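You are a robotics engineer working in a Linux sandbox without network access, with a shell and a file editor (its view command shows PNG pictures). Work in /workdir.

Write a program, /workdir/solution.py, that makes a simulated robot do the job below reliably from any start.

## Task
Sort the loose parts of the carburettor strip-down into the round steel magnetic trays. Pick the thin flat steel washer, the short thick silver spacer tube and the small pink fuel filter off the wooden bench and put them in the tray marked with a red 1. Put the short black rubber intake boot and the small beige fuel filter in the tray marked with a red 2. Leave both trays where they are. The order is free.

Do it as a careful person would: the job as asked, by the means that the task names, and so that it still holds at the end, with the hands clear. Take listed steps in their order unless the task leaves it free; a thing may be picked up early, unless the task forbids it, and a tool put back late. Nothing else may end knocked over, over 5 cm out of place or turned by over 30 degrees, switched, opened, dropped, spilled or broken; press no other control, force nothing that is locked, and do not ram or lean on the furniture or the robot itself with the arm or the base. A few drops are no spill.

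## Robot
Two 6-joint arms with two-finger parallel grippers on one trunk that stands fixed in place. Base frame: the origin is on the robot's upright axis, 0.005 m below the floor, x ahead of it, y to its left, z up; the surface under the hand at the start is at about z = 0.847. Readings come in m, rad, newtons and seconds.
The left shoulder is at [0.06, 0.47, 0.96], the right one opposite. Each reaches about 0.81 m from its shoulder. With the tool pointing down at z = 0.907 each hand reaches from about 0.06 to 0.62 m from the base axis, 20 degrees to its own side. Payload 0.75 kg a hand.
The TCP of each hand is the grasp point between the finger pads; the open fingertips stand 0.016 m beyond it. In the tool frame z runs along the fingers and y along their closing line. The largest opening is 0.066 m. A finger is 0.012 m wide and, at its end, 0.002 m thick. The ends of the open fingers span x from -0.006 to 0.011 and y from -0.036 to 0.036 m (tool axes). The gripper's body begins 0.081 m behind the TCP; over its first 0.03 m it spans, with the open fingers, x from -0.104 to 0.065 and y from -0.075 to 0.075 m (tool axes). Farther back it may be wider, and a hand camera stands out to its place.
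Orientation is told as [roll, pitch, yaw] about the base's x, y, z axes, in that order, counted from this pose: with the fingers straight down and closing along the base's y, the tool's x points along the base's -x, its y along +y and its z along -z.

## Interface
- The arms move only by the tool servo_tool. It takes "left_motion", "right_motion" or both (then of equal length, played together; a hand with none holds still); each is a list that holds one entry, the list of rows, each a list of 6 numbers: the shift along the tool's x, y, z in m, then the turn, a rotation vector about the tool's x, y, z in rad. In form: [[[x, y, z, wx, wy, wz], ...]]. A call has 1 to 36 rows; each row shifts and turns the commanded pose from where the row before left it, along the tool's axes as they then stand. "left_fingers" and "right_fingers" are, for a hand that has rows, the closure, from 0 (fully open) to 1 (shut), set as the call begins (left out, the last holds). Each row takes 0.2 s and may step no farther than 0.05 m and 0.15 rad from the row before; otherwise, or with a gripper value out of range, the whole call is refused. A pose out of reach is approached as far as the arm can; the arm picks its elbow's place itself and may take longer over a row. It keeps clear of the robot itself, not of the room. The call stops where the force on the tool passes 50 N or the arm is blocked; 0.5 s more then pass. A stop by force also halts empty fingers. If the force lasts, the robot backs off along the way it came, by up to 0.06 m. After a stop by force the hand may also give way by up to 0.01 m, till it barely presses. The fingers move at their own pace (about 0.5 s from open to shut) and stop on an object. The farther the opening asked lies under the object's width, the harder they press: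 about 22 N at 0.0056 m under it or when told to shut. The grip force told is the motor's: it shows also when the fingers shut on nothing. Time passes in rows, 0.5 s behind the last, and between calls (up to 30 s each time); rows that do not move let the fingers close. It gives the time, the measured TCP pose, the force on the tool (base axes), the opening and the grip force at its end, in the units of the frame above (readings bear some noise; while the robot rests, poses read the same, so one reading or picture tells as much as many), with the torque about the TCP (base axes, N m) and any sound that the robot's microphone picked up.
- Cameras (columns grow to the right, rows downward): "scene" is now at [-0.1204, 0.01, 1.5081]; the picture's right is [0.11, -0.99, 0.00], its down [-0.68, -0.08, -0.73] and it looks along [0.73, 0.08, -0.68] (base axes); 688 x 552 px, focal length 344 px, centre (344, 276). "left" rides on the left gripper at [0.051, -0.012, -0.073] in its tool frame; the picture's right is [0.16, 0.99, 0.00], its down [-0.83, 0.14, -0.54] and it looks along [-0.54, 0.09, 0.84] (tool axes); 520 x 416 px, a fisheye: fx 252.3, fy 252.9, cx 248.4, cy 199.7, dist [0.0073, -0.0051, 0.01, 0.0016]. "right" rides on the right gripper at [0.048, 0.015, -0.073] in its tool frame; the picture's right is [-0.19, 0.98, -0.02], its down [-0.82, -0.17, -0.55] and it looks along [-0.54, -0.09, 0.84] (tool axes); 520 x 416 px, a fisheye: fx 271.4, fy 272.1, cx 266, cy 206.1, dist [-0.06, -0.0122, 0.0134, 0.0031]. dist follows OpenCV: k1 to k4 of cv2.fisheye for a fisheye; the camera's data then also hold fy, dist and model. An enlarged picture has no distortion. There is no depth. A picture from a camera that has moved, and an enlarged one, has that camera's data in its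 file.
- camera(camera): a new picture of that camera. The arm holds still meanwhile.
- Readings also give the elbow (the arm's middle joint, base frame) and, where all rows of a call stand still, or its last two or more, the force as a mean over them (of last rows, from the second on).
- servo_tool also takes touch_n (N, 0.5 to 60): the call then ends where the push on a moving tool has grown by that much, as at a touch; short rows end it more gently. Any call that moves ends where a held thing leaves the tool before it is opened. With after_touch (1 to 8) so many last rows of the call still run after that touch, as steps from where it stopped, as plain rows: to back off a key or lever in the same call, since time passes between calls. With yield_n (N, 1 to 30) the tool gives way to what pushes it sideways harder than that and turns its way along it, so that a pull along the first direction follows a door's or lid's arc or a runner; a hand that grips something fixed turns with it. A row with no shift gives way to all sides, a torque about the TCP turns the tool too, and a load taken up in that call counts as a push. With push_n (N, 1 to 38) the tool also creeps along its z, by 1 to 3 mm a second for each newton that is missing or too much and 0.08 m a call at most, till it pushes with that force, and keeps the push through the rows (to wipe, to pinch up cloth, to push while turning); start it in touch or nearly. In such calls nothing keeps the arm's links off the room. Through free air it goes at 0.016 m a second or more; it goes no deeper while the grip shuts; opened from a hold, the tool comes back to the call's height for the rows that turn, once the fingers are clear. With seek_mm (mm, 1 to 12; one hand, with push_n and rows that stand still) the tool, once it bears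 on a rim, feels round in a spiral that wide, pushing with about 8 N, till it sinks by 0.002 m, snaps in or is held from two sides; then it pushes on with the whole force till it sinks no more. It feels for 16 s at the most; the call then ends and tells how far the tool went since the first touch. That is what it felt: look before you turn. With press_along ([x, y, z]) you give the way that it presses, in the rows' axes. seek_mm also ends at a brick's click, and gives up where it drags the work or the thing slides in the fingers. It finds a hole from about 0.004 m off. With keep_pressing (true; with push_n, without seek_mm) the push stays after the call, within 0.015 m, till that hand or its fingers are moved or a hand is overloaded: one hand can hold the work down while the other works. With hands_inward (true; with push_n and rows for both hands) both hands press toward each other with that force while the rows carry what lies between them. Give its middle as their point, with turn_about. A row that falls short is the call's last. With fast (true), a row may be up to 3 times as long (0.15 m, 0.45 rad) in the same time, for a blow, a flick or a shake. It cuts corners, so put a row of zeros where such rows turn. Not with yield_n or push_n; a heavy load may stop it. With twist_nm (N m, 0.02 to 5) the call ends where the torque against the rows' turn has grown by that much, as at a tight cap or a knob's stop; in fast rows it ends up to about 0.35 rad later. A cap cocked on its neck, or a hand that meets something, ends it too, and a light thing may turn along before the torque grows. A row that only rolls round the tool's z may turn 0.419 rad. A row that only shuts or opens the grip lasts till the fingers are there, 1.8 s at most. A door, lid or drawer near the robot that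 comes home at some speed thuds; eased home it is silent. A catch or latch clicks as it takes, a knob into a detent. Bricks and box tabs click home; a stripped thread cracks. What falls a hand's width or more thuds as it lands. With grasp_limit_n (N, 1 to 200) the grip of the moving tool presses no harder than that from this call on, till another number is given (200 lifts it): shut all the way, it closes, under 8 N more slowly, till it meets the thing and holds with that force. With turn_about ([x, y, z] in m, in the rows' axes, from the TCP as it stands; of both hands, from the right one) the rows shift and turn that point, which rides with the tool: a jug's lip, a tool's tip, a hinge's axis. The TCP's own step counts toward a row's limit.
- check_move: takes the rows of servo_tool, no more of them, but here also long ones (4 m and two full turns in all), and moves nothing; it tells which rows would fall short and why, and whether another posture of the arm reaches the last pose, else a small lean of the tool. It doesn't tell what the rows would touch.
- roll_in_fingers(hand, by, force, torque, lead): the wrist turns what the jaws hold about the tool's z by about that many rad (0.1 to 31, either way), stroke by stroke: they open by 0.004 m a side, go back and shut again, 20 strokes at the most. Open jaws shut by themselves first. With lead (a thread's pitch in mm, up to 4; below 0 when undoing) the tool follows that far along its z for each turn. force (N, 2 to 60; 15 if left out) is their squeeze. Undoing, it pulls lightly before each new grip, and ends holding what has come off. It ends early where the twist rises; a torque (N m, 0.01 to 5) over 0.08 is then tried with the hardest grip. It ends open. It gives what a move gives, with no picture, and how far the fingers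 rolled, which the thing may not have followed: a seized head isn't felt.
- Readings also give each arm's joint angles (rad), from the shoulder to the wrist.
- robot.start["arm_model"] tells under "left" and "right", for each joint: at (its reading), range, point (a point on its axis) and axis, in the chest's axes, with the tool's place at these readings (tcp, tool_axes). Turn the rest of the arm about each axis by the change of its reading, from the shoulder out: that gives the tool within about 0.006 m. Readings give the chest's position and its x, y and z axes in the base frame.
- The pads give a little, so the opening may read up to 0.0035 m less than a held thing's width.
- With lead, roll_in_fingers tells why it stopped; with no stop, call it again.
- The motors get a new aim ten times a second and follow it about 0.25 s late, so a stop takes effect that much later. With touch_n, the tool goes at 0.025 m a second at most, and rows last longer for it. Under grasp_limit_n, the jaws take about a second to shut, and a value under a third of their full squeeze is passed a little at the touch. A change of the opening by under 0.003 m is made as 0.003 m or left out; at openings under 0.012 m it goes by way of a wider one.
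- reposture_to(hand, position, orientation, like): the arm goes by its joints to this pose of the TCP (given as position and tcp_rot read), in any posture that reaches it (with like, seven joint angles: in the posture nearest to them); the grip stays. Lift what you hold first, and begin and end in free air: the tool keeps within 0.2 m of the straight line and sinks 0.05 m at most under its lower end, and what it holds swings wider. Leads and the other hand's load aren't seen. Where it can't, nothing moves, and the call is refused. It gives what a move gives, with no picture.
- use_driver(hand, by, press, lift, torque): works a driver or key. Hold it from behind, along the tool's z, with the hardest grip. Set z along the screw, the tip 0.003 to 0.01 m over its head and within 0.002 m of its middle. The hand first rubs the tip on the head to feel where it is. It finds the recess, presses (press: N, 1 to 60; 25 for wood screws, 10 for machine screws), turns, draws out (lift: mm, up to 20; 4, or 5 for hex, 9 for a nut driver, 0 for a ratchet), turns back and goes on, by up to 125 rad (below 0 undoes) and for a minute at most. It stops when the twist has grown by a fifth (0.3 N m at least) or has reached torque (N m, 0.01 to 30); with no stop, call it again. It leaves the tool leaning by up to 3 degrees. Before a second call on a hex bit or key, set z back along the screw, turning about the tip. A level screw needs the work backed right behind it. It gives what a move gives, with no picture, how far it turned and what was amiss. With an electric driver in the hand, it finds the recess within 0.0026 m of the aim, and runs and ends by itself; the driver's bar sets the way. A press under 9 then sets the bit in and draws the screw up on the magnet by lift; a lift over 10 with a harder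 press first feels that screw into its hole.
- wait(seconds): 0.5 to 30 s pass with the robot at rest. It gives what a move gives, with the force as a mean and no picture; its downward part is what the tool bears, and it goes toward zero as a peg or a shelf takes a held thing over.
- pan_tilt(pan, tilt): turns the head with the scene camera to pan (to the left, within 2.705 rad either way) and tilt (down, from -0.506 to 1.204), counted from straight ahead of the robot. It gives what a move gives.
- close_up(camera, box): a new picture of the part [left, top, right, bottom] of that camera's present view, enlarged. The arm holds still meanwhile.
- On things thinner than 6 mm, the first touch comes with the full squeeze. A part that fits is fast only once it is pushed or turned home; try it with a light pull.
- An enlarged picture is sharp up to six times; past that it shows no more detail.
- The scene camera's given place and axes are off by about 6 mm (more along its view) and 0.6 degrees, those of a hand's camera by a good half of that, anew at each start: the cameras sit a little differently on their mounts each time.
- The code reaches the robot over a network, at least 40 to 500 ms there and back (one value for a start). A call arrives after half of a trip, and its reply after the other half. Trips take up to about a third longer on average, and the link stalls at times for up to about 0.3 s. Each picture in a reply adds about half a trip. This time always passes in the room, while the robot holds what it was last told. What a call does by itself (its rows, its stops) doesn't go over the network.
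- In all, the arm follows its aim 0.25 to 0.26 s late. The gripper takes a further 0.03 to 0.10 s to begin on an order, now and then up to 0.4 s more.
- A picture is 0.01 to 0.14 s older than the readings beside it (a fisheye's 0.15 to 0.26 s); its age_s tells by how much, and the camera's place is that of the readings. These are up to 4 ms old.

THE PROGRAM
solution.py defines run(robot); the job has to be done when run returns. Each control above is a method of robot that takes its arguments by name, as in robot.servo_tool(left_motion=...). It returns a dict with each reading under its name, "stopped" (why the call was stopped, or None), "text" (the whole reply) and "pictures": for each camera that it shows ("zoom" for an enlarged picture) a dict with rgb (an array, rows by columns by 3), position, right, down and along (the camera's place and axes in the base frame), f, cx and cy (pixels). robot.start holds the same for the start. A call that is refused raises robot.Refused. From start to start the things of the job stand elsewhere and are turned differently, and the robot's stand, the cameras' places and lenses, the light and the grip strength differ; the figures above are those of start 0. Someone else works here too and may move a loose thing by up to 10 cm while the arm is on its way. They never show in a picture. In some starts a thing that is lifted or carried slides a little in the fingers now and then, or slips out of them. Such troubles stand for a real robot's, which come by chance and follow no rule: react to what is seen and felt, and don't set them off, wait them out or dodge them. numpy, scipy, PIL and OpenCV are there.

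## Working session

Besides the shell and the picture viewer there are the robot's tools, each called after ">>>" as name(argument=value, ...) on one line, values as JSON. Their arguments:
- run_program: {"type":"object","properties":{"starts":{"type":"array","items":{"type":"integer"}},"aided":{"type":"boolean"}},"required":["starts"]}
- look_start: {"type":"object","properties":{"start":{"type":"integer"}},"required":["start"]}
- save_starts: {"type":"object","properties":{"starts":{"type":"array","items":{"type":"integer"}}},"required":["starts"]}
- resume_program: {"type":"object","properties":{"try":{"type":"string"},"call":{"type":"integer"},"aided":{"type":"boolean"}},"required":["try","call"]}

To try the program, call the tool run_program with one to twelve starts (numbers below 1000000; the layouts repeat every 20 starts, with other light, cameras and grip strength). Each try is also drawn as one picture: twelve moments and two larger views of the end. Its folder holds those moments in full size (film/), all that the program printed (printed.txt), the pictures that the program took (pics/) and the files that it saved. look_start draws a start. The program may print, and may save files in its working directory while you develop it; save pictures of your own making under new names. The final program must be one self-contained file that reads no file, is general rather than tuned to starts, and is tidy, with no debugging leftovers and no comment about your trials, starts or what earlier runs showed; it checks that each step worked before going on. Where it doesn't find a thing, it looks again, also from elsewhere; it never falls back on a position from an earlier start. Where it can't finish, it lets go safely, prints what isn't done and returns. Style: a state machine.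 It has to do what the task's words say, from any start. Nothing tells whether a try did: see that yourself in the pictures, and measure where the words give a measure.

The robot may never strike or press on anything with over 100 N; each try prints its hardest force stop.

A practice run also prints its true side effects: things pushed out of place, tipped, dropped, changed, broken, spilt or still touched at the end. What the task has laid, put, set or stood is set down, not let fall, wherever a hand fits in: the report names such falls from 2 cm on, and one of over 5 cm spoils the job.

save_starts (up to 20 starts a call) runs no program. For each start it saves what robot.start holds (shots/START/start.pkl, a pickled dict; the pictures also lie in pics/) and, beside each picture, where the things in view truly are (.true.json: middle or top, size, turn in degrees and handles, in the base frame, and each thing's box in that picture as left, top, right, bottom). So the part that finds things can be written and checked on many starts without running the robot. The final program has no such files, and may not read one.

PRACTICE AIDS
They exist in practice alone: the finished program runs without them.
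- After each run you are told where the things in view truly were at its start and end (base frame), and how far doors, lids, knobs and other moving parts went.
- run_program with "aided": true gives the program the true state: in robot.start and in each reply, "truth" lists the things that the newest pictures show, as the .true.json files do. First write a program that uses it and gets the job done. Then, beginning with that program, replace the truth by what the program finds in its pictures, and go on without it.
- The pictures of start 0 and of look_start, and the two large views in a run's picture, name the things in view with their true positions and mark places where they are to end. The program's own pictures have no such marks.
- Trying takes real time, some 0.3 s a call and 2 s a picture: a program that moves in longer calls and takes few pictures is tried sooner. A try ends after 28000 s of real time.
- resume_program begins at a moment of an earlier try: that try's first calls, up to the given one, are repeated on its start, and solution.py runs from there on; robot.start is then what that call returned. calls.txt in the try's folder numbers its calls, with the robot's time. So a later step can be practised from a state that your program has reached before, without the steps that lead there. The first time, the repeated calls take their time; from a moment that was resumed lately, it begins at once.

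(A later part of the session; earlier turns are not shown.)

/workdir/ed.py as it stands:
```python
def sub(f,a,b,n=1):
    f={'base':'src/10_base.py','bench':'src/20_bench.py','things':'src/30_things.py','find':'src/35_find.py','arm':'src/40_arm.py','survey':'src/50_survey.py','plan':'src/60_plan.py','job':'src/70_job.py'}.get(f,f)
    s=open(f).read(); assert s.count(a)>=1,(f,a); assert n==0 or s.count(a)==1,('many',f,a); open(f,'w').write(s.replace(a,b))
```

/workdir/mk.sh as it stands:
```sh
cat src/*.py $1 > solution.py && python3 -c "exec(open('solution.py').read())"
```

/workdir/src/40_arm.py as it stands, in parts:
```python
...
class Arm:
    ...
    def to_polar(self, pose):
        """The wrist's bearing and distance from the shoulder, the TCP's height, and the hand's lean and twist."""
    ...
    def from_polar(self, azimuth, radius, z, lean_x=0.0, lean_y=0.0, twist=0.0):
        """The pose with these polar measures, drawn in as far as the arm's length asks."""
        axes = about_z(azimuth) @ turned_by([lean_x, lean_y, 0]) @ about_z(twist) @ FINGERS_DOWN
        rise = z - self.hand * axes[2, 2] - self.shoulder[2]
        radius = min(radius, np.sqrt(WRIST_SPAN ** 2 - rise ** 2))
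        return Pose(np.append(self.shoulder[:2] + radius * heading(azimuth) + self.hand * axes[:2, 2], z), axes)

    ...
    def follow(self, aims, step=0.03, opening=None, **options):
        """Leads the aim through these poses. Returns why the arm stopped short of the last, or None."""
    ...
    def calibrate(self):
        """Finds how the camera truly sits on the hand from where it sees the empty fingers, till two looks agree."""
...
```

View /workdir/v/b.png

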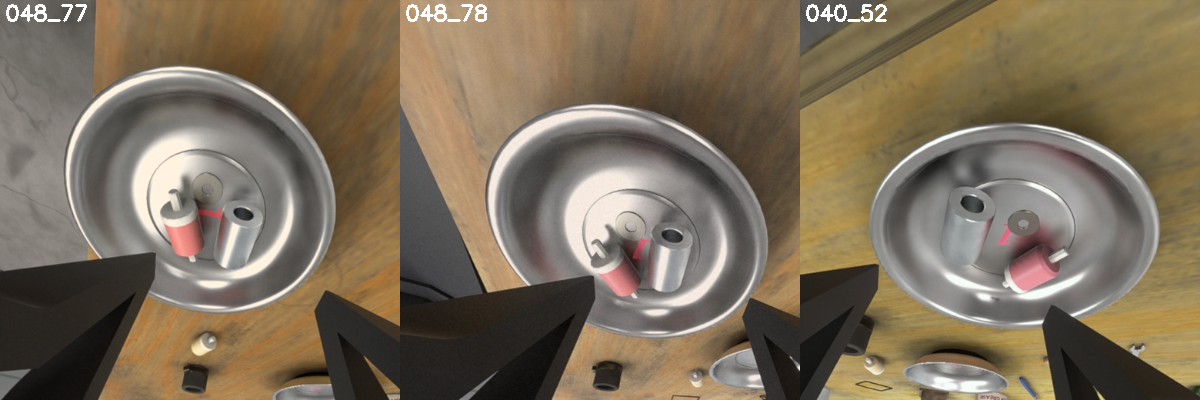

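```bash
cd /workdir && python3 - <<'E'
from ed import sub
sub('job','''            arm.follow([arm.from_polar(arm.to_polar(pose)[0], 0.3, self.top)])
''','''            arm.follow([arm.from_polar(arm.to_polar(pose)[0], 0.3, self.top)])
            arm.calibrate()
''')
E
sh mk.sh overlay.py
```

```text
(no output)
```

>>> run_program(starts=[82,83,84,85,86,87])

```text
start 82: the program ran to its end; ended at 499 s after 405 calls; force stops 0; side effects: none; picture: runs/049_start82/film.png
truly, at the start (base frame, m): steel washer middle [0.443, 0.614, 0.946], turned -76.0 degrees; magnetic tray 1 top [0.515, 0.407, 0.958], turned -95.0 degrees; intake boot middle [0.387, 0.115, 0.965], turned -93.0 degrees; magnetic tray 2 top [0.616, 0.261, 0.958], turned -95.0 degrees; spacer middle [0.526, 0.559, 0.958], turned -141.0 degrees; fuel filter middle [0.665, 0.612, 0.957], turned -78.0 degrees; fuel filter middle [0.438, 0.184, 0.957], turned 73.0 degrees; magnetic tray middle [0.515, 0.407, 0.965], turned -95.0 degrees; magnetic tray middle [0.616, 0.261, 0.963], turned -95.0 degrees; jet spanner middle [0.679, 0.545, 0.948], turned 7.0 degrees
truly, at the end (base frame, m): steel washer middle [0.494, 0.406, 0.958], turned -105.0 degrees; magnetic tray 1 top [0.515, 0.405, 0.958], turned -95.0 degrees; intake boot middle [0.61, 0.242, 0.977], turned -95.0 degrees; magnetic tray 2 top [0.616, 0.265, 0.958], turned -95.0 degrees; spacer middle [0.512, 0.424, 0.97], turned 158.0 degrees; fuel filter middle [0.544, 0.401, 0.969], turned -96.0 degrees; fuel filter middle [0.62, 0.28, 0.969], turned 174.0 degrees; magnetic tray middle [0.515, 0.405, 0.965], turned -95.0 degrees; magnetic tray middle [0.616, 0.265, 0.963], turned -95.0 degrees; jet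 spanner middle [0.679, 0.545, 0.948], turned 7.0 degrees; measuring jug middle [0.639, -0.214, 1.019], turned -122.0 degrees
truly, parts that move: fourth drain screw turns from 0 (shut) to 360 (open) degrees: 0 at the start, 0 to 0 on the way, 0 at the end
noloc pink  (0.05,); noloc beige (0.05,)

start 83: the program ran to its end; ended at 415 s after 401 calls; force stops 0; side effects: none; picture: runs/049_start83/film.png
truly, at the start (base frame, m): steel washer middle [0.331, 0.374, 0.88], turned 88.0 degrees; magnetic tray 1 top [0.386, 0.253, 0.89], turned -173.0 degrees; intake boot middle [0.43, -0.104, 0.898], turned -51.0 degrees; magnetic tray 2 top [0.599, -0.059, 0.89], turned 93.0 degrees; spacer middle [0.361, 0.449, 0.891], turned -74.0 degrees; fuel filter middle [0.628, 0.357, 0.89], turned 51.0 degrees; fuel filter middle [0.547, -0.2, 0.89], turned 87.0 degrees; magnetic tray middle [0.386, 0.253, 0.897], turned -173.0 degrees; jet spanner middle [0.606, 0.249, 0.881], turned -31.0 degrees; measuring jug middle [0.614, -0.387, 0.951], turned -142.0 degrees
truly, at the end (base frame, m): steel washer middle [0.402, 0.243, 0.891], turned 80.0 degrees; magnetic tray 1 top [0.385, 0.253, 0.89], turned -173.0 degrees; intake boot middle [0.601, -0.083, 0.909], turned -59.0 degrees; magnetic tray 2 top [0.599, -0.059, 0.89], turned 93.0 degrees; spacer middle [0.386, 0.279, 0.902], turned 27.0 degrees; fuel filter middle [0.368, 0.243, 0.901], turned -64.0 degrees; fuel filter middle [0.588, -0.043, 0.901], turned 38.0 degrees; magnetic tray middle [0.385, 0.253, 0.897], turned -173.0 degrees; measuring jug middle [0.614, -0.387, 0.951], turned -142.0 degrees; float bowl middle [0.569, 0.672, 0.896], turned -78.0 degrees; top cover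 middle [0.661, 0.691, 0.98], turned -78.0 degrees; float bowl middle [0.555, 0.744, 0.896], turned -78.0 degrees; jet spanner middle [0.606, 0.249, 0.881], turned -31.0 degrees; choke lever middle [0.567, 0.793, 0.951], turned to -0.0 degrees (shut 0.0, open 72.0)
truly, parts that move: choke lever turns from 0 (shut) to 72 (open) degrees: -0 at the start, -0 to -0 on the way, -0 at the end; throttle lever turns from 0 (shut) to 55 (open) degrees: -0 at the start, -0 to -0 on the way, -0 at the end; fourth drain screw turns from 0 (shut) to 360 (open) degrees: 0 at the start, 0 to 0 on the way, 0 at the end; third drain screw turns from 0 (shut) to 360 (open) degrees: 0 at the start, 0 to 0 on the way, 0 at the end; caliper slider slides from 0 (shut) to 146 (open) mm: 58.4 at the start, 58.4 to 58.4 on the way, 58.4 at the end

start 84: the program ran to its end; ended at 573 s after 373 calls; force stops 0; side effects: none; picture: runs/049_start84/film.png
truly, at the start (base frame, m): steel washer middle [0.492, -0.248, 0.924], turned 161.0 degrees; magnetic tray 1 top [0.527, -0.393, 0.935], turned -96.0 degrees; intake boot middle [0.467, -0.586, 0.942], turned 125.0 degrees; magnetic tray 2 top [0.61, -0.624, 0.935], turned 105.0 degrees; spacer middle [0.601, -0.262, 0.935], turned 146.0 degrees; fuel filter middle [0.722, -0.275, 0.934], turned -143.0 degrees; fuel filter middle [0.472, -0.758, 0.934], turned 1.0 degrees; magnetic tray middle [0.527, -0.393, 0.942], turned -96.0 degrees
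truly, at the end (base frame, m): steel washer middle [0.509, -0.397, 0.935], turned 145.0 degrees; magnetic tray 1 top [0.526, -0.393, 0.935], turned -96.0 degrees; intake boot middle [0.615, -0.604, 0.954], turned 156.0 degrees; magnetic tray 2 top [0.61, -0.624, 0.935], turned 105.0 degrees; spacer middle [0.532, -0.416, 0.947], turned -170.0 degrees; fuel filter middle [0.533, -0.366, 0.946], turned -169.0 degrees; fuel filter middle [0.598, -0.647, 0.946], turned -30.0 degrees; magnetic tray middle [0.526, -0.393, 0.942], turned -96.0 degrees; jet spanner middle [0.703, -0.379, 0.925], turned 33.0 degrees; magnetic tray middle [0.61, -0.624, 0.94], turned 105.0 degrees; brass brush middle [0.809, -0.388, 0.934], turned 32.0 degrees; grease brush middle [0.802, -0.488, 0.928], turned -8.0 degrees
truly, parts that move: caliper slider slides from 0 (shut) to 154 (open) mm: 61.7 at the start, 61.7 to 61.7 on the way, 61.7 at the end
check beige -> SURVEY

start 85: the program ran to its end; ended at 574 s after 381 calls; force stops 0; side effects: none; picture: runs/049_start85/film.png
truly, at the start (base frame, m): steel washer middle [0.48, 0.417, 0.971], turned -158.0 degrees; magnetic tray 1 top [0.437, 0.214, 0.982], turned -95.0 degrees; intake boot middle [0.39, 0.072, 0.99], turned -49.0 degrees; magnetic tray 2 top [0.64, 0.046, 0.982], turned -9.0 degrees; spacer middle [0.46, 0.335, 0.983], turned -49.0 degrees; fuel filter middle [0.537, 0.385, 0.981], turned -104.0 degrees; fuel filter middle [0.437, -0.11, 0.981], turned 135.0 degrees; magnetic tray middle [0.437, 0.214, 0.99], turned -95.0 degrees; measuring jug middle [0.641, -0.486, 1.049], turned -109.0 degrees; jet spanner middle [0.646, 0.348, 0.972], turned -6.0 degrees
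truly, at the end (base frame, m): steel washer middle [0.421, 0.221, 0.983], turned 167.0 degrees; magnetic tray 1 top [0.436, 0.212, 0.982], turned -94.0 degrees; intake boot middle [0.642, 0.067, 1.002], turned -64.0 degrees; magnetic tray 2 top [0.641, 0.045, 0.982], turned -9.0 degrees; spacer middle [0.442, 0.231, 0.994], turned -50.0 degrees; fuel filter middle [0.444, 0.197, 0.993], turned -170.0 degrees; fuel filter middle [0.627, 0.025, 0.993], turned 143.0 degrees; measuring jug middle [0.641, -0.486, 1.049], turned -109.0 degrees; magnetic tray middle [0.436, 0.212, 0.99], turned -94.0 degrees; jet spanner middle [0.646, 0.348, 0.972], turned -6.0 degrees
truly, parts that move: fourth drain screw turns from 0 (shut) to 360 (open) degrees: 0 at the start, 0 to 0 on the way, 0 at the end

start 86: the program ran to its end; ended at 469 s after 393 calls; force stops 0; side effects: none; picture: runs/049_start86/film.png
truly, at the start (base frame, m): steel washer middle [0.427, 0.204, 0.937], turned -31.0 degrees; magnetic tray 1 top [0.413, 0.034, 0.948], turned -26.0 degrees; intake boot middle [0.39, -0.256, 0.956], turned -119.0 degrees; magnetic tray 2 top [0.6, -0.096, 0.948], turned -93.0 degrees; spacer middle [0.633, 0.291, 0.949], turned 88.0 degrees; fuel filter middle [0.573, 0.306, 0.948], turned -93.0 degrees; fuel filter middle [0.636, -0.23, 0.948], turned 144.0 degrees; magnetic tray middle [0.413, 0.034, 0.956], turned -26.0 degrees; magnetic tray middle [0.6, -0.096, 0.953], turned -93.0 degrees
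truly, at the end (base frame, m): steel washer middle [0.402, 0.049, 0.949], turned -45.0 degrees; magnetic tray 1 top [0.412, 0.035, 0.948], turned -25.0 degrees; intake boot middle [0.582, -0.09, 0.968], turned -113.0 degrees; magnetic tray 2 top [0.602, -0.094, 0.948], turned -93.0 degrees; spacer middle [0.42, 0.058, 0.96], turned -23.0 degrees; fuel filter middle [0.411, 0.024, 0.959], turned -18.0 degrees; fuel filter middle [0.618, -0.111, 0.959], turned -147.0 degrees; hardened old gasket middle [0.625, -0.415, 0.937]; measuring jug middle [0.656, -0.555, 1.009], turned -145.0 degrees; float bowl middle [0.674, 0.637, 0.954], turned -86.0 degrees; float bowl middle [0.68, 0.559, 0.954], turned -86.0 degrees; choke lever middle [0.694, 0.689, 1.013], turned to -0.0 degrees (shut 0.0, open 72.0); float bowl middle [0.668, 0.716, 0.954], turned -86.0 degrees; carburettor bank middle [0.724, 0.68, 0.993], turned -86.0 degrees; throttle lever middle [0.744, 0.679, 1.042], turned to -0.0 degrees (shut 0.0, open 55.0); float bowl middle [0.662, 0.794, 0.954], turned -86.0 degrees
truly, parts that move: third drain screw turns from 0 (shut) to 360 (open) degrees: 0 at the start, 0 to 0 on the way, 0 at the end; choke lever turns from 0 (shut) to 72 (open) degrees: -0 at the start, -0 to -0 on the way, -0 at the end; throttle lever turns from 0 (shut) to 55 (open) degrees: -0 at the start, -0 to -0 on the way, -0 at the end; fourth drain screw turns from 0 (shut) to 360 (open) degrees: 0 at the start, 0 to 0 on the way, 0 at the end; second drain screw turns from 0 (shut) to 360 (open) degrees: -0 at the start, -0 to -0 on the way, -0 at the end; caliper slider slides from 0 (shut) to 157 (open) mm: 62.7 at the start, 62.7 to 62.7 on the way, 62.7 at the end

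start 87: the program ran to its end; ended at 463 s after 356 calls; force stops 0; side effects: none; picture: runs/049_start87/film.png
truly, at the start (base frame, m): steel washer middle [0.326, 0.366, 0.834], turned 49.0 degrees; magnetic tray 1 top [0.352, 0.223, 0.843], turned -1.0 degrees; intake boot middle [0.363, 0.048, 0.85], turned -130.0 degrees; magnetic tray 2 top [0.487, -0.052, 0.843], turned 11.0 degrees; spacer middle [0.451, 0.32, 0.844], turned -108.0 degrees; fuel filter middle [0.525, 0.378, 0.843], turned 101.0 degrees; fuel filter middle [0.384, -0.11, 0.843], turned -75.0 degrees; magnetic tray middle [0.487, -0.052, 0.848], turned 11.0 degrees; magnetic tray middle [0.352, 0.223, 0.85], turned -1.0 degrees; jet spanner middle [0.572, 0.272, 0.835], turned -25.0 degrees; float bowl middle [0.55, 0.638, 0.849], turned -79.0 degrees; brass brush middle [0.613, 0.21, 0.843], turned 42.0 degrees; grease tin lid middle [0.692, 0.008, 0.861], turned -108.0 degrees; top cover middle [0.637, 0.656, 0.929], turned -79.0 degrees
truly, at the end (base frame, m): steel washer middle [0.341, 0.239, 0.844], turned 28.0 degrees; magnetic tray 1 top [0.353, 0.225, 0.843], turned 0.0 degrees; intake boot middle [0.498, -0.067, 0.861], turned -171.0 degrees; magnetic tray 2 top [0.485, -0.053, 0.843], turned 12.0 degrees; spacer middle [0.369, 0.244, 0.855], turned 140.0 degrees; fuel filter middle [0.346, 0.208, 0.853], turned 159.0 degrees; fuel filter middle [0.475, -0.044, 0.853], turned -126.0 degrees; magnetic tray middle [0.353, 0.225, 0.85], turned 0.0 degrees; float bowl middle [0.55, 0.638, 0.849], turned -79.0 degrees; top cover middle [0.637, 0.656, 0.929], turned -79.0 degrees; float bowl middle [0.536, 0.707, 0.849], turned -79.0 degrees; choke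 lever middle [0.548, 0.754, 0.901], turned to -0.0 degrees (shut 0.0, open 72.0); measuring jug middle [0.655, -0.33, 0.898], turned -158.0 degrees; jet spanner middle [0.572, 0.272, 0.835], turned -25.0 degrees; throttle lever middle [0.594, 0.751, 0.927], turned to -0.0 degrees (shut 0.0, open 55.0); top cover middle [0.623, 0.724, 0.929], turned -79.0 degrees
truly, parts that move: choke lever turns from 0 (shut) to 72 (open) degrees: -0 at the start, -0 to -0 on the way, -0 at the end; throttle lever turns from 0 (shut) to 55 (open) degrees: -0 at the start, -0 to -0 on the way, -0 at the end; third drain screw turns from 0 (shut) to 360 (open) degrees: 0 at the start, 0 to 0 on the way, 0 at the end; fourth drain screw turns from 0 (shut) to 360 (open) degrees: -0 at the start, -0 to -0 on the way, -0 at the end
choose  -> SEARCH; search  -> CHOOSE
```

```bash
cd /workdir && cat mk.sh && sh mk.sh && wc -l solution.py && awk 'length>120' solution.py | head; python3 -m pyflakes solution.py 2>&1 | head; grep -n "print(\|open(\|imwrite\|pickle\|truth\|start[0-9]\|trial\|debug\|TODO" solution.py | head -40
```

```text
cat src/*.py $1 > solution.py && python3 -c "exec(open('solution.py').read())"
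1787 solution.py
python3.13: No module named pyflakes
506:            trial = changed(by)
507:            return 3 * max(0, abs(trial.size - thing.size) - 0.05) - self.support(trial)
1458:                print(f"A call was refused in {state.name}: {refusal}")
1461:            print(f"Not done: the {name} is not known to be in tray {KINDS[name].tray}.")
1463:            print(f"Not done: the {name} slipped out of the fingers and has not been set down since.")
1692:            print(f"The {self.grip.part.name} slipped out of the fingers.")
```

```bash
cd /workdir && sed -n 1,620p solution.py
```

```text
"""Sorts the loose parts of a carburettor into the magnetic trays marked 1 and 2.

The scene camera maps the bench and finds the trays, their digits and the parts. A hand finds its true pose on
that map from the wood's grain, looks closely at a part, takes it, carries it low and sets it down in its tray.
The state machine, Job, is at the end of the file; each of its steps is checked by sight or by feel.
"""

from collections import Counter
from contextlib import suppress
from dataclasses import dataclass, replace
from enum import Enum, auto
from functools import cached_property
from itertools import combinations, cycle, product

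import cv2
import numpy as np
from scipy import ndimage
from scipy.optimize import least_squares, minimize
from scipy.spatial.transform import Rotation

HANDS = ("left", "right")
UP = np.array([0.0, 0.0, 1.0])
FINGERS_DOWN = np.diag([-1.0, 1.0, -1.0])
MAX_OPENING = 0.066


def about_z(angle):
    c, s = np.cos(angle), np.sin(angle)
    return np.array([[c, -s, 0], [s, c, 0], [0, 0, 1]])


def turned_by(rotation_vector):
    return Rotation.from_rotvec(rotation_vector).as_matrix()


def rotation_vector(matrix):
    return Rotation.from_matrix(matrix).as_rotvec()


def heading(angle):
    return np.stack([np.cos(angle), np.sin(angle)], axis=-1)


def bearing(vector):
    return np.arctan2(vector[1], vector[0])


def wrapped(angle, period=2 * np.pi):
    return (angle + period / 2) % period - period / 2


def distance(a, b):
    """The distance in plan between points."""
    return np.linalg.norm(np.asarray(a)[..., :2] - np.asarray(b)[..., :2], axis=-1)


@dataclass(frozen=True, eq=False)
class Pose:
    """Where a hand's TCP is; the columns of axes are the tool's axes."""

    position: np.ndarray
    axes: np.ndarray

    @property
    def pitch(self):
        """How far the fingers lean from straight down."""
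        return np.arccos(np.clip(-self.axes[2, 2], -1, 1))

    @property
    def closing(self):
        """The bearing of the line along which the fingers close."""
        return bearing(self.axes[:, 1])

    def moved(self, by):
        return Pose(self.position + by, self.axes)

    def at_height(self, z):
        return Pose(np.append(self.position[:2], z), self.axes)

    def place(self, points):
        return self.position + np.asarray(points) @ self.axes.T


class View:
    """A picture without distortion and the pose of the camera that took it."""

    def __init__(self, rgb, lens, axes, position, valid=None):
        self.rgb, self.lens, self.axes, self.position = rgb, lens, axes, position
        self.valid = np.ones(rgb.shape[:2], np.uint8) if valid is None else valid

    @classmethod
    def of(cls, picture):
        f = picture["f"]
        lens = np.array([[f, 0, picture["cx"] - 0.5], [0, f, picture["cy"] - 0.5], [0, 0, 1]])
        axes = Rotation.from_matrix([picture[k] for k in ("right", "down", "along")]).as_matrix()
        return cls(np.ascontiguousarray(picture["rgb"], np.uint8), lens, axes, np.array(picture["position"], float))

    def remove_cast(self, tint):
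        gains = np.exp([-tint[0], 0, -tint[1]] + np.sum(tint) / 3).astype(np.float32)
        self.rgb = np.clip((self.rgb + np.float32(12)) * gains - 12, 0, 255).astype(np.uint8)

    def depth(self, points):
        return (np.asarray(points) - self.position) @ self.axes[2]

    def project(self, points):
        seen = (np.asarray(points) - self.position) @ (self.lens @ self.axes).T
        return seen[..., :2] / np.maximum(seen[..., 2:], 1e-3)

    def rays(self, pixels):
        pixels = np.asarray(pixels, float)
        full = np.concatenate([pixels, np.ones_like(pixels[..., :1])], axis=-1)
        return full @ np.linalg.inv(self.lens @ self.axes).T

    def at_height(self, pixels, z):
        rays = self.rays(pixels)
        return self.position + rays * (z - self.position[2]) / np.minimum(rays[..., 2:], -1e-3)


def blur(image, sigma):
    return cv2.GaussianBlur(image, (0, 0), sigma)


def masked_blur(image, mask, sigma):
    weight = mask.astype(np.float32)
    return blur(image * weight[..., None], sigma) / (blur(weight, sigma)[..., None] + 1e-6)


def colours(rgb):
    """Log brightness, log red over green and log blue over green."""
    red, green, blue = np.moveaxis(np.log(np.asarray(rgb, np.float32) + 12), -1, 0)
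    return np.stack([(red + green + blue) / 3, red - green, blue - green], axis=-1)


def filled_hulls(shape, clouds, margin):
    """A mask of the convex hulls of these clouds of pixels, widened by margin."""
    mask = np.zeros(shape, np.uint8)
    for cloud in clouds:
        hull = cv2.convexHull(np.int32(np.rint(np.clip(cloud, -1e4, 1e4))))
        cv2.fillConvexPoly(mask, hull, 1)
        cv2.polylines(mask, [hull], True, 1, int(2 * margin) + 1)
    return mask > 0


class Plan:
    """A view redrawn from straight above, true to scale at height z."""

    def __init__(self, view, centre, half, z, cell):
        self.view, self.z, self.cell, self.corner = view, z, cell, np.asarray(centre[:2]) - half
        size = int(2 * half / cell)
        steps = np.arange(size) * cell
        self.points = np.dstack([*np.meshgrid(self.corner[0] + steps, self.corner[1] + steps),
                                 np.full((size, size), z)])
        pixels = view.project(self.points).astype(np.float32)
        pixels[view.depth(self.points) < 0.01] = -1
        pixels_per_cell = cell * view.lens[0, 0] / np.linalg.norm(np.append(centre[:2], z) - view.position)
        self.rgb = cv2.remap(blur(view.rgb, 0.4 * pixels_per_cell), pixels, None, cv2.INTER_LINEAR)
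        self.valid = cv2.erode(cv2.remap(view.valid, pixels, None, cv2.INTER_NEAREST), np.ones((5, 5), np.uint8)) > 0
        self.colour = colours(self.rgb)

    def place(self, cells):
        return self.corner + self.cell * np.asarray(cells)

    def cells(self, points):
        return (np.asarray(points)[..., :2] - self.corner) / self.cell

    def cells_behind(self, points):
        return self.cells(self.view.at_height(self.view.project(points), self.z))

    def covered_by(self, things, margin):
        return filled_hulls(self.valid.shape, [self.cells_behind(thing.hull()) for thing in things], margin / self.cell)

    @cached_property
    def against_wood(self):
        """How grey (0 wood, 1 neutral), how bright and how red each cell is beside the wood around it."""
        tint = self.colour[..., 1:]
        warm = self.valid & (tint[..., 0] - tint[..., 1] > 0.2) & (self.rgb[..., 0] > 60)
        usual = np.median(tint[warm], axis=0) if warm.any() else np.array([0.2, -0.3])
        woody = warm & (tint @ usual > 0.55 * usual @ usual)
        small = max(2, int(len(woody) * self.cell / 0.008))
        sums = [cv2.resize(blur(cv2.resize(layer, (small, small), interpolation=cv2.INTER_AREA), 4), woody.shape)
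                for layer in (self.colour * woody[..., None], woody.astype(np.float32))]
        wood = (sums[0] + 1e-3 * np.append(5, usual).astype(np.float32)) / (sums[1][..., None] + 1e-3)
        strength = np.maximum(np.linalg.norm(wood[..., 1:], axis=-1), 0.05)
        grey = 1 - (tint * wood[..., 1:]).sum(axis=-1) / strength ** 2
        red = (tint[..., 1] * wood[..., 1] - tint[..., 0] * wood[..., 2]) / strength
        return grey, self.colour[..., 0] - wood[..., 0], red

    def not_wood(self):
        grey, bright, red = self.against_wood
        return self.valid & ((blur(grey, 1) > 0.75) | (bright > 0.33) | (bright < -0.7) | (np.abs(red) > 0.22))

    def grain(self):
        """The fine pattern of the bare wood, and where there is bare wood."""
        grey, bright, _ = self.against_wood
        bare = self.valid & (blur(grey, 1.5) < 0.75) & (np.abs(bright) < 0.5)
        bare = cv2.erode(bare.astype(np.uint8), np.ones((5, 5), np.uint8)) > 0
        logs = np.log(self.rgb.astype(np.float32) + 30)
        return (masked_blur(logs, bare, 1.0) - masked_blur(logs, bare, 5)) * bare[..., None], bare


def match_grain(scene, view, z, cell, slack):
    """Pairs of bench points: where view's pose puts a patch of wood, and where the scene camera sees it."""
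    height = view.position[2] - z
    centre = view.position[:2] + 0.5 * max(height, 0.12) * view.axes[2, :2]
    reach, side = int(slack / cell) + 2, 14
    half = np.clip(1.3 * height, 0.13, 0.3) + reach * cell
    ours, theirs = Plan(view, centre, half, z, cell), Plan(scene, centre, half, z, cell)
    (patches, bare), (field, known) = ours.grain(), theirs.grain()
    here, there = [], []
    spots = range(reach + side, len(bare) - reach - side, side)
    for row in spots:
        for col in spots:
            box = np.s_[row - side:row + side, col - side:col + side]
            if bare[box].mean() < 0.85 or not known[box].any():
                continue
            window = field[row - side - reach:row + side + reach, col - side - reach:col + side + reach]
            fit = cv2.matchTemplate(window, patches[box], cv2.TM_CCORR_NORMED)
            _, best, _, (x, y) = cv2.minMaxLoc(fit)
            if 0.45 < best < 0.999 and 0 < min(x, y) and max(x, y) < 2 * reach:
                before, after = fit[[y, y - 1], [x - 1, x]], fit[[y, y + 1], [x + 1, x]]
                between = 0.5 * (before - after) / np.minimum(before + after - 2 * best, -1e-6)
                here.append((col - 0.5, row - 0.5))
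                there.append(between + here[-1] + (x - reach, y - reach))
    if len(here) < 8:
        return np.zeros((0, 2)), np.zeros((0, 2))
    _, agree = cv2.findHomography(np.float32(here), np.float32(there), cv2.RANSAC, 2.0)
    agree = agree.ravel() > 0
    return ours.place(here)[agree], ours.place(there)[agree]


def pose_from_pairs(view, z, here, there):
    """The view with the pose that brings the pairs together. The scene's map may be slightly stretched."""
    rays = np.column_stack([here, np.full(len(here), z)]) - view.position
    spread = there - there.mean(axis=0)
    noise = 0.0002 + 0.001 * np.linalg.norm(rays, axis=1, keepdims=True)
    doubt = np.array([0.1, 0.1, 0.1, 0.04, 0.04, 0.04, 0.01, 0.01])

    def misfit(change):
        turn, shift, (a, b) = np.split(change * doubt, [3, 6])
        eye, turned = view.position + shift, rays @ turned_by(turn).T
        hits = eye[:2] + turned[:, :2] * (z - eye[2]) / turned[:, 2:]
        return np.append((hits - there - spread @ [[a, b], [b, -a]]) / noise, change)

    change = least_squares(misfit, np.zeros(8), loss="soft_l1").x * doubt
    return View(view.rgb, view.lens, view.axes @ turned_by(change[:3]).T, view.position + change[3:6], view.valid)


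def localise(scene, view, z, slack):
    """A hand's view with its true pose over the bench, found from the wood's grain; None if that fails."""
    height = view.position[2] - z
    fine = max(0.0007, height / 220)
    for cell, search, needed in ((2 * fine, slack, 10), (fine, 8 * fine, 18), (fine, 2 * fine, 18)):
        here, there = match_grain(scene, view, z, cell, search)
        if len(here) < needed:
            return None
        view = pose_from_pairs(view, z, here, there)
    return view


def cast_against(scene, view, z):
    """The tint that a hand's view has beyond the scene camera's, from the wood that both see."""
    ours, theirs = (Plan(each, view.position, 0.25, z, 0.004) for each in (view, scene))
    both = ours.grain()[1] & theirs.grain()[1]
    return np.median((ours.colour - theirs.colour)[both, 1:], axis=0) if both.any() else np.zeros(2)


@dataclass(frozen=True)
class Kind:
    """A round part at its usual size: a body with a bore or a spigot at each end, its look, and its tray.

    The tint is counted from bare steel and the shades from the wood around the part. The slopes are those
    of its axis when it lies on its side.
    """

    tray: str
    length: float
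    radius: float
    tint: tuple
    shades: tuple
    stances: tuple
    bore: float = 0.0
    spigot: float = 0.0
    slopes: tuple = (0.0,)


UPRIGHT, LYING = True, False
TRAYS = ("1", "2")
SPIGOT_RADIUS = 0.003
KINDS = {
    "washer": Kind("1", 0.0016, 0.009, (0.0, -0.06), (-0.7, 0.9), (UPRIGHT,), bore=0.0033),
    "pink filter": Kind("1", 0.0275, 0.0108, (0.44, -0.03), (-0.1, 1.0), (LYING,), spigot=0.011),
    "spacer": Kind("1", 0.0333, 0.0118, (-0.01, 0.0), (0.0, 1.1), (LYING, UPRIGHT), bore=0.0055),
    "beige filter": Kind("2", 0.0275, 0.0108, (0.06, -0.2), (0.15, 1.3), (LYING,), spigot=0.011),
    "boot": Kind("2", 0.0375, 0.0193, (0.045, -0.055), (-1.8, 0.0), (UPRIGHT, LYING), bore=0.0135,
                 slopes=(-0.24, -0.12, 0.0, 0.12, 0.24)),
}


def arc(centre, first, second, radius, count, span=2 * np.pi):
    """Points on a circle, and the step from each to the next."""
    angles = ((np.arange(count) + 0.5) * span / count)[:, None]
    points = centre + radius * (np.cos(angles) * first + np.sin(angles) * second)
    return points, radius * span / count * (np.cos(angles) * second - np.sin(angles) * first)


def line(start, end, count):
    """Points on a straight edge, and the step from each to the next."""
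    step = (np.asarray(end) - start) / count
    return start + (np.arange(count)[:, None] + 0.5) * step, np.tile(step, (count, 1))


def joined(edges):
    return tuple(np.concatenate(column) for column in zip(*edges))


@dataclass(frozen=True, eq=False)
class Part:
    name: str
    xy: np.ndarray
    base: float
    upright: bool
    yaw: float = 0.0
    slope: float = 0.0
    size: float = 1.0
    score: float = 0.0

    @property
    def radius(self):
        return self.size * KINDS[self.name].radius

    @property
    def length(self):
        return self.size * KINDS[self.name].length

    @property
    def spigot(self):
        return self.size * KINDS[self.name].spigot

    @property
    def height(self):
        return self.length if self.upright else 2 * self.radius

    @property
    def centre(self):
        return np.append(self.xy, self.base + self.height / 2)

    @property
    def axis(self):
        return UP if self.upright else np.append(np.cos(self.slope) * heading(self.yaw), np.sin(self.slope))

    @property
    def flat(self):
        return self.height < 0.004

    def hull(self):
        """Points all over the part's surface."""
        first = np.append(heading(self.yaw + np.pi / 2), 0)
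        rings = [(along * self.length, self.radius) for along in np.linspace(-0.5, 0.5, 5)]
        rings += [(way * (self.length / 2 + self.spigot), SPIGOT_RADIUS) for way in (-1, 1)]
        return np.concatenate([arc(self.centre + along * self.axis, first, np.cross(self.axis, first), radius, 18)[0]
                               for along, radius in rings])

    def top_over(self, points):
        """The height of the part's top over these points in plan; zero beside it."""
        along, across = np.abs(np.moveaxis((points[..., :2] - self.xy) @ about_z(self.yaw)[:2, :2], -1, 0))
        if self.upright:
            return (self.base + self.height) * (np.hypot(along, across) < self.radius)
        radius = np.select([along < self.length / 2, along < self.length / 2 + self.spigot],
                           [self.radius, SPIGOT_RADIUS])
        return (self.centre[2] + np.sqrt(np.abs(radius ** 2 - across ** 2))) * (across < radius)

    def outline(self, eye):
        """The edges that show from eye."""
        centre, half, radius = self.centre, self.length / 2, self.radius
        axis = self.axis if self.axis @ (eye - centre) > 0 else -self.axis
        beyond = axis @ (eye - centre) - half
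        toward = eye - centre - (beyond + half) * axis
        aside = np.linalg.norm(toward)
        toward /= aside
        side = np.cross(axis, toward)
        near, far = centre + half * axis, centre - half * axis
        bore = self.size * KINDS[self.name].bore
        if self.flat:
            return joined([arc(centre, side, toward, radius, 32), arc(centre, side, toward, bore, 12)])
        edges = [arc(near, side, toward, radius, 24, 2 * np.pi if beyond > 0 else np.pi),
                 arc(far, side, toward, radius, 12, np.pi)]
        if bore and beyond > 0.25 * aside:
            edges.append(arc(near, side, toward, bore, 16))
        for way in (side, -side):
            edges.append(line(near + radius * way, far + radius * way, 10))
            if self.spigot:
                hidden = np.clip(radius * beyond / aside, 0, self.spigot)
                for root, out, start in ((near, axis, 0), (far, -axis, hidden)):
                    root = root + SPIGOT_RADIUS * way
                    edges.append(line(root + start * out, root + self.spigot * out, 4))
        return joined(edges)


@dataclass(frozen=True, eq=False)
class Tray:
    xy: np.ndarray
    base: float
    size: float = 1.0
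    depth: float = 0.0235
    score: float = 0.0

    @property
    def radius(self):
        return 0.074 * self.size

    @property
    def floor(self):
        return self.base + 0.0115 * self.size

    @property
    def centre(self):
        return np.append(self.xy, self.floor + self.depth * self.size)

    def holds(self, xy):
        return distance(self.xy, xy) < 0.9 * self.radius

    def hull(self):
        x, y, _ = np.eye(3)
        rings = ((self.centre[2], 1), (self.floor, 0.85), (self.base, 0.6))
        return np.concatenate([arc(np.append(self.xy, z), x, y, share * self.radius, 32)[0] for z, share in rings])

    def top_over(self, points):
        return np.interp(distance(points, self.xy) / self.radius, [0.7, 0.92, 1.02],
                         [self.floor, self.centre[2], self.centre[2]], right=0)

    def outline(self, eye):
        """The rim and the ring pressed into the floor."""
        x, y, _ = np.eye(3)
        return joined([arc(self.centre, x, y, self.radius, 64),
                       arc(np.append(self.xy, self.floor), x, y, 0.515 * self.radius, 40)])


class Edges:
    """The edges in the part of a view around a point, seen square on."""

    def __init__(self, view, centre, half, cell, gain=1):
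        along = centre - view.position
        distance = np.linalg.norm(along)
        along = along / distance
        right = np.cross(view.axes[1], along)
        right /= np.linalg.norm(right)
        axes = np.array([right, np.cross(along, right), along])
        middle = int(half / cell)
        lens = np.array([[distance / cell, 0, middle], [0, distance / cell, middle], [0, 0, 1]])
        warp = lens @ axes @ np.linalg.inv(view.lens @ view.axes)
        size = (2 * middle + 1,) * 2
        rgb = cv2.warpPerspective(view.rgb, warp, size, flags=cv2.INTER_CUBIC)
        valid = cv2.erode(cv2.warpPerspective(view.valid, warp, size, flags=cv2.INTER_NEAREST),
                          np.ones((7, 7), np.uint8))
        self.view, self.cell = View(rgb, lens, axes, view.position, valid), cell
        down, across = np.gradient(blur(colours(rgb), 0.8) * np.float32(gain), axis=(0, 1))
        self.tensor = np.stack([(a * b).sum(axis=-1) * valid
                                for a, b in ((across, across), (across, down), (down, down))])

    @staticmethod
    def strength(tensor, direction):
        """From 0 to 1: how clear an edge there is that runs in this direction."""
        xx, xy, yy = tensor
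        c, s = np.cos(direction), np.sin(direction)
        along = c * c * xx + 2 * c * s * xy + s * s * yy
        contrast = np.maximum(np.sqrt(np.maximum(xx + yy - 5 * along, 0)) - 0.008, 0)
        return contrast / (contrast + 0.025)

    def trace(self, thing):
        points, steps = thing.outline(self.view.position)
        pixels = self.view.project(points)
        steps = self.view.project(points + steps / 2) - self.view.project(points - steps / 2)
        lengths = np.linalg.norm(steps, axis=1)
        return pixels, np.arctan2(steps[:, 1], steps[:, 0]), lengths / lengths.sum()

    def support(self, thing):
        """The share of a thing's outline that lies on edges."""
        pixels, directions, weights = self.trace(thing)
        return weights @ self.strength([sample(layer, pixels) for layer in self.tensor], directions)

    def search(self, variants, slack):
        """The best few of these variants of a thing, each slid by up to slack to where it fits."""
        maps = np.stack([blur(cv2.dilate(self.strength(self.tensor, k * np.pi / 12), np.ones((3, 3))), 1)
                         for k in range(12)])
        shifts = 2 * np.arange(-int(slack / self.cell / 2), int(slack / self.cell / 2) + 1)
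        last, found = maps.shape[1] - 1, []
        for thing in variants:
            pixels, directions, weights = self.trace(thing)
            x, y = np.rint(pixels).astype(int).T[:, :, None, None]
            layer = np.rint(directions * 12 / np.pi).astype(int)[:, None, None] % 12
            on_edge = maps[layer, np.clip(y + shifts[:, None], 0, last), np.clip(x + shifts, 0, last)]
            scores = np.tensordot(weights, on_edge, 1)
            row, col = np.unravel_index(scores.argmax(), scores.shape)
            pixel = self.view.project(thing.centre) + (shifts[col], shifts[row])
            found.append(replace(thing, xy=self.view.at_height(pixel, thing.centre[2])[:2], score=scores.max()))
        return sorted(found, key=lambda thing: -thing.score)[:3]

    def refine(self, thing, **steps):
        """The thing with its place and the named measures adjusted to the edges."""
        def changed(by):
            measures = {name: getattr(thing, name) + step * amount
                        for (name, step), amount in zip(steps.items(), by[2:])}
            return replace(thing, xy=thing.xy + 2 * self.cell * by[:2], **measures)

        def cost(by):
            trial = changed(by)
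            return 3 * max(0, abs(trial.size - thing.size) - 0.05) - self.support(trial)

        count = 2 + len(steps)
        best = minimize(cost, np.zeros(count), method="Nelder-Mead",
                        options={"initial_simplex": np.eye(count + 1, count, -1), "xatol": 0.05, "fatol": 0.002})
        return replace(changed(best.x), score=-best.fun)


def sample(image, pixels):
    return ndimage.map_coordinates(image, [pixels[..., 1], pixels[..., 0]], order=1)


def best_of(things):
    return max(things, key=lambda thing: thing.score, default=None)


def fit_part(view, guess, slack, gain):
    """The pose near guess in which the part's outline suits the view best."""
    edges = Edges(view, guess.centre, slack + 0.04, 0.0005, gain)
    turns = [(0.0, 0.0)] if guess.upright else product(np.radians(np.arange(0, 180, 9)), KINDS[guess.name].slopes)
    variants = [replace(guess, yaw=yaw, slope=slope) for yaw, slope in turns]
    steps = {"size": 0.04} if guess.upright else {"size": 0.04, "yaw": 0.08}
    return best_of(edges.refine(part, **steps) for part in edges.search(variants, slack))


def fit_tray(view, guess, slack, sizes):
    edges = Edges(view, guess.centre, slack + 0.11, 0.0008)
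    variants = [replace(guess, size=size) for size in sizes]
    return best_of(edges.refine(tray, size=0.015, depth=0.002) for tray in edges.search(variants, slack))


def body_colour(view, part):
    """The median colour of the side of a part that faces up and to the camera."""
    toward = view.position - part.centre
    toward = toward / np.linalg.norm(toward) + UP
    toward -= part.axis * (toward @ part.axis)
    toward /= np.linalg.norm(toward)
    side = np.cross(part.axis, toward)
    if part.upright:
        wall = (part.radius + part.size * KINDS[part.name].bore) / 2
        points = arc(part.centre + UP * part.height / 2, side, toward, wall, 24)[0]
    else:
        ring = arc(part.centre, side, toward, part.radius, 11, np.pi)[0][3:8]
        points = np.concatenate([ring + part.axis * part.length * along for along in np.linspace(-0.25, 0.25, 5)])
    pixels = view.project(points)
    return np.median(colours(np.stack([sample(view.rgb[..., k], pixels) for k in range(3)], axis=-1)), axis=0)


def peaks(image, spacing, least):
    """The cells (column, row) of an image's local maxima, highest first."""
    rows, cols = np.nonzero((image == ndimage.maximum_filter(image, 2 * spacing + 1)) & (image > least))
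    kept = []
    for k in np.argsort(-image[rows, cols]):
        if all(np.hypot(cols[k] - col, rows[k] - row) > spacing for col, row in kept):
            kept.append((cols[k], rows[k]))
    return kept


SURE, FAINT = 0.48, 0.33
STEEL_ON_STEEL = (1, 1.5, 5.5)
DIGIT_STROKES = {
    "1": [(-2.9, 5.8), (2, 8.3), (-1.1, -7.3), (-5.1, -7.3), (2.7, -7.3)],
    "2": [(-4.2, 4.8), (-3.3, 7.2), (0, 8.4), (3, 7.2), (3.5, 4.2), (1.6, 0.5), (-5.8, -7.3), (2.9, -7)],
    "3": [(-3, 6.5), (0, 8.5), (3.5, 7), (3, 3.5), (-1, 1), (3, -1), (3, -5), (-1, -8), (-5, -6.5)],
    "4": [(1, -8), (3.5, 8), (-6, -3), (5, -3)],
}


def read_digit(view, tray):
    """The red digit on a tray's floor, or None. The strokes are in mm."""
    plan = Plan(view, tray.xy, 0.05, tray.floor, 0.0007)
    red = plan.colour[..., 1] + plan.colour[..., 2] / 2
    red = np.clip(red - np.median(red), 0, None) * plan.valid
    painted = cv2.matchTemplate(red ** 2, np.ones((40, 40), np.float32), cv2.TM_CCORR) > 2
    matches = []
    for digit, stroke in DIGIT_STROKES.items():
        for angle in np.radians(np.arange(0, 360, 8)):
            corners = 20 + stroke @ about_z(angle)[:2, :2] * 0.001 * tray.size / plan.cell
            drawn = cv2.polylines(np.zeros((160, 160), np.float32), [np.int32(4 * corners)], False, 1, 15)
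            drawn = blur(cv2.resize(drawn, (40, 40), interpolation=cv2.INTER_AREA), 1)
            matches.append((np.max(cv2.matchTemplate(red, drawn, cv2.TM_CCOEFF_NORMED) * painted), digit))
    fit, digit = max(matches)
    return digit if fit > 0.84 else None


def ring_mean(image, cell, inner, outer):
    """The mean over the ring between these radii about each cell."""
    reach = int(outer / cell) + 1
    radius = np.hypot(*np.mgrid[-reach:reach + 1, -reach:reach + 1]) * cell
    ring = (inner <= radius) & (radius <= outer)
    return cv2.filter2D(image.astype(np.float32), -1, ring / ring.sum())


def find_trays(view, centre, half, z):
    """The round steel trays on the bench around centre."""
    plan = Plan(view, centre, half, z + 0.025, 0.004)
    grey = np.clip(plan.against_wood[0], 0, 1) * plan.valid
    steel = ring_mean(grey, plan.cell, 0, 0.06) - ring_mean(grey, plan.cell, 0.085, 0.105)
    trays = [fit_tray(view, Tray(plan.place(cell), z), 0.025, np.linspace(0.85, 1.15, 11))
             for cell in peaks(steel, 15, 0.4)]
    return [tray for tray in trays if tray.score > 0.6]


def colour_misfit(kind, tint, shade, gloom=0.0):
    """About 1 where a colour stops looking like this kind of part, which a shadow may darken by gloom."""
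    allowed = 0.11 + 0.3 * np.abs(kind.tint)
    darkest, lightest = kind.shades
    off_shade = shade - np.clip(shade, darkest - gloom, lightest)
    return np.sum(((tint - kind.tint) / allowed) ** 2, axis=-1) + (off_shade / 0.12) ** 2


def convincing(parts):
    """The best of these candidates if it is good enough, else None."""
    part = best_of(parts)
```

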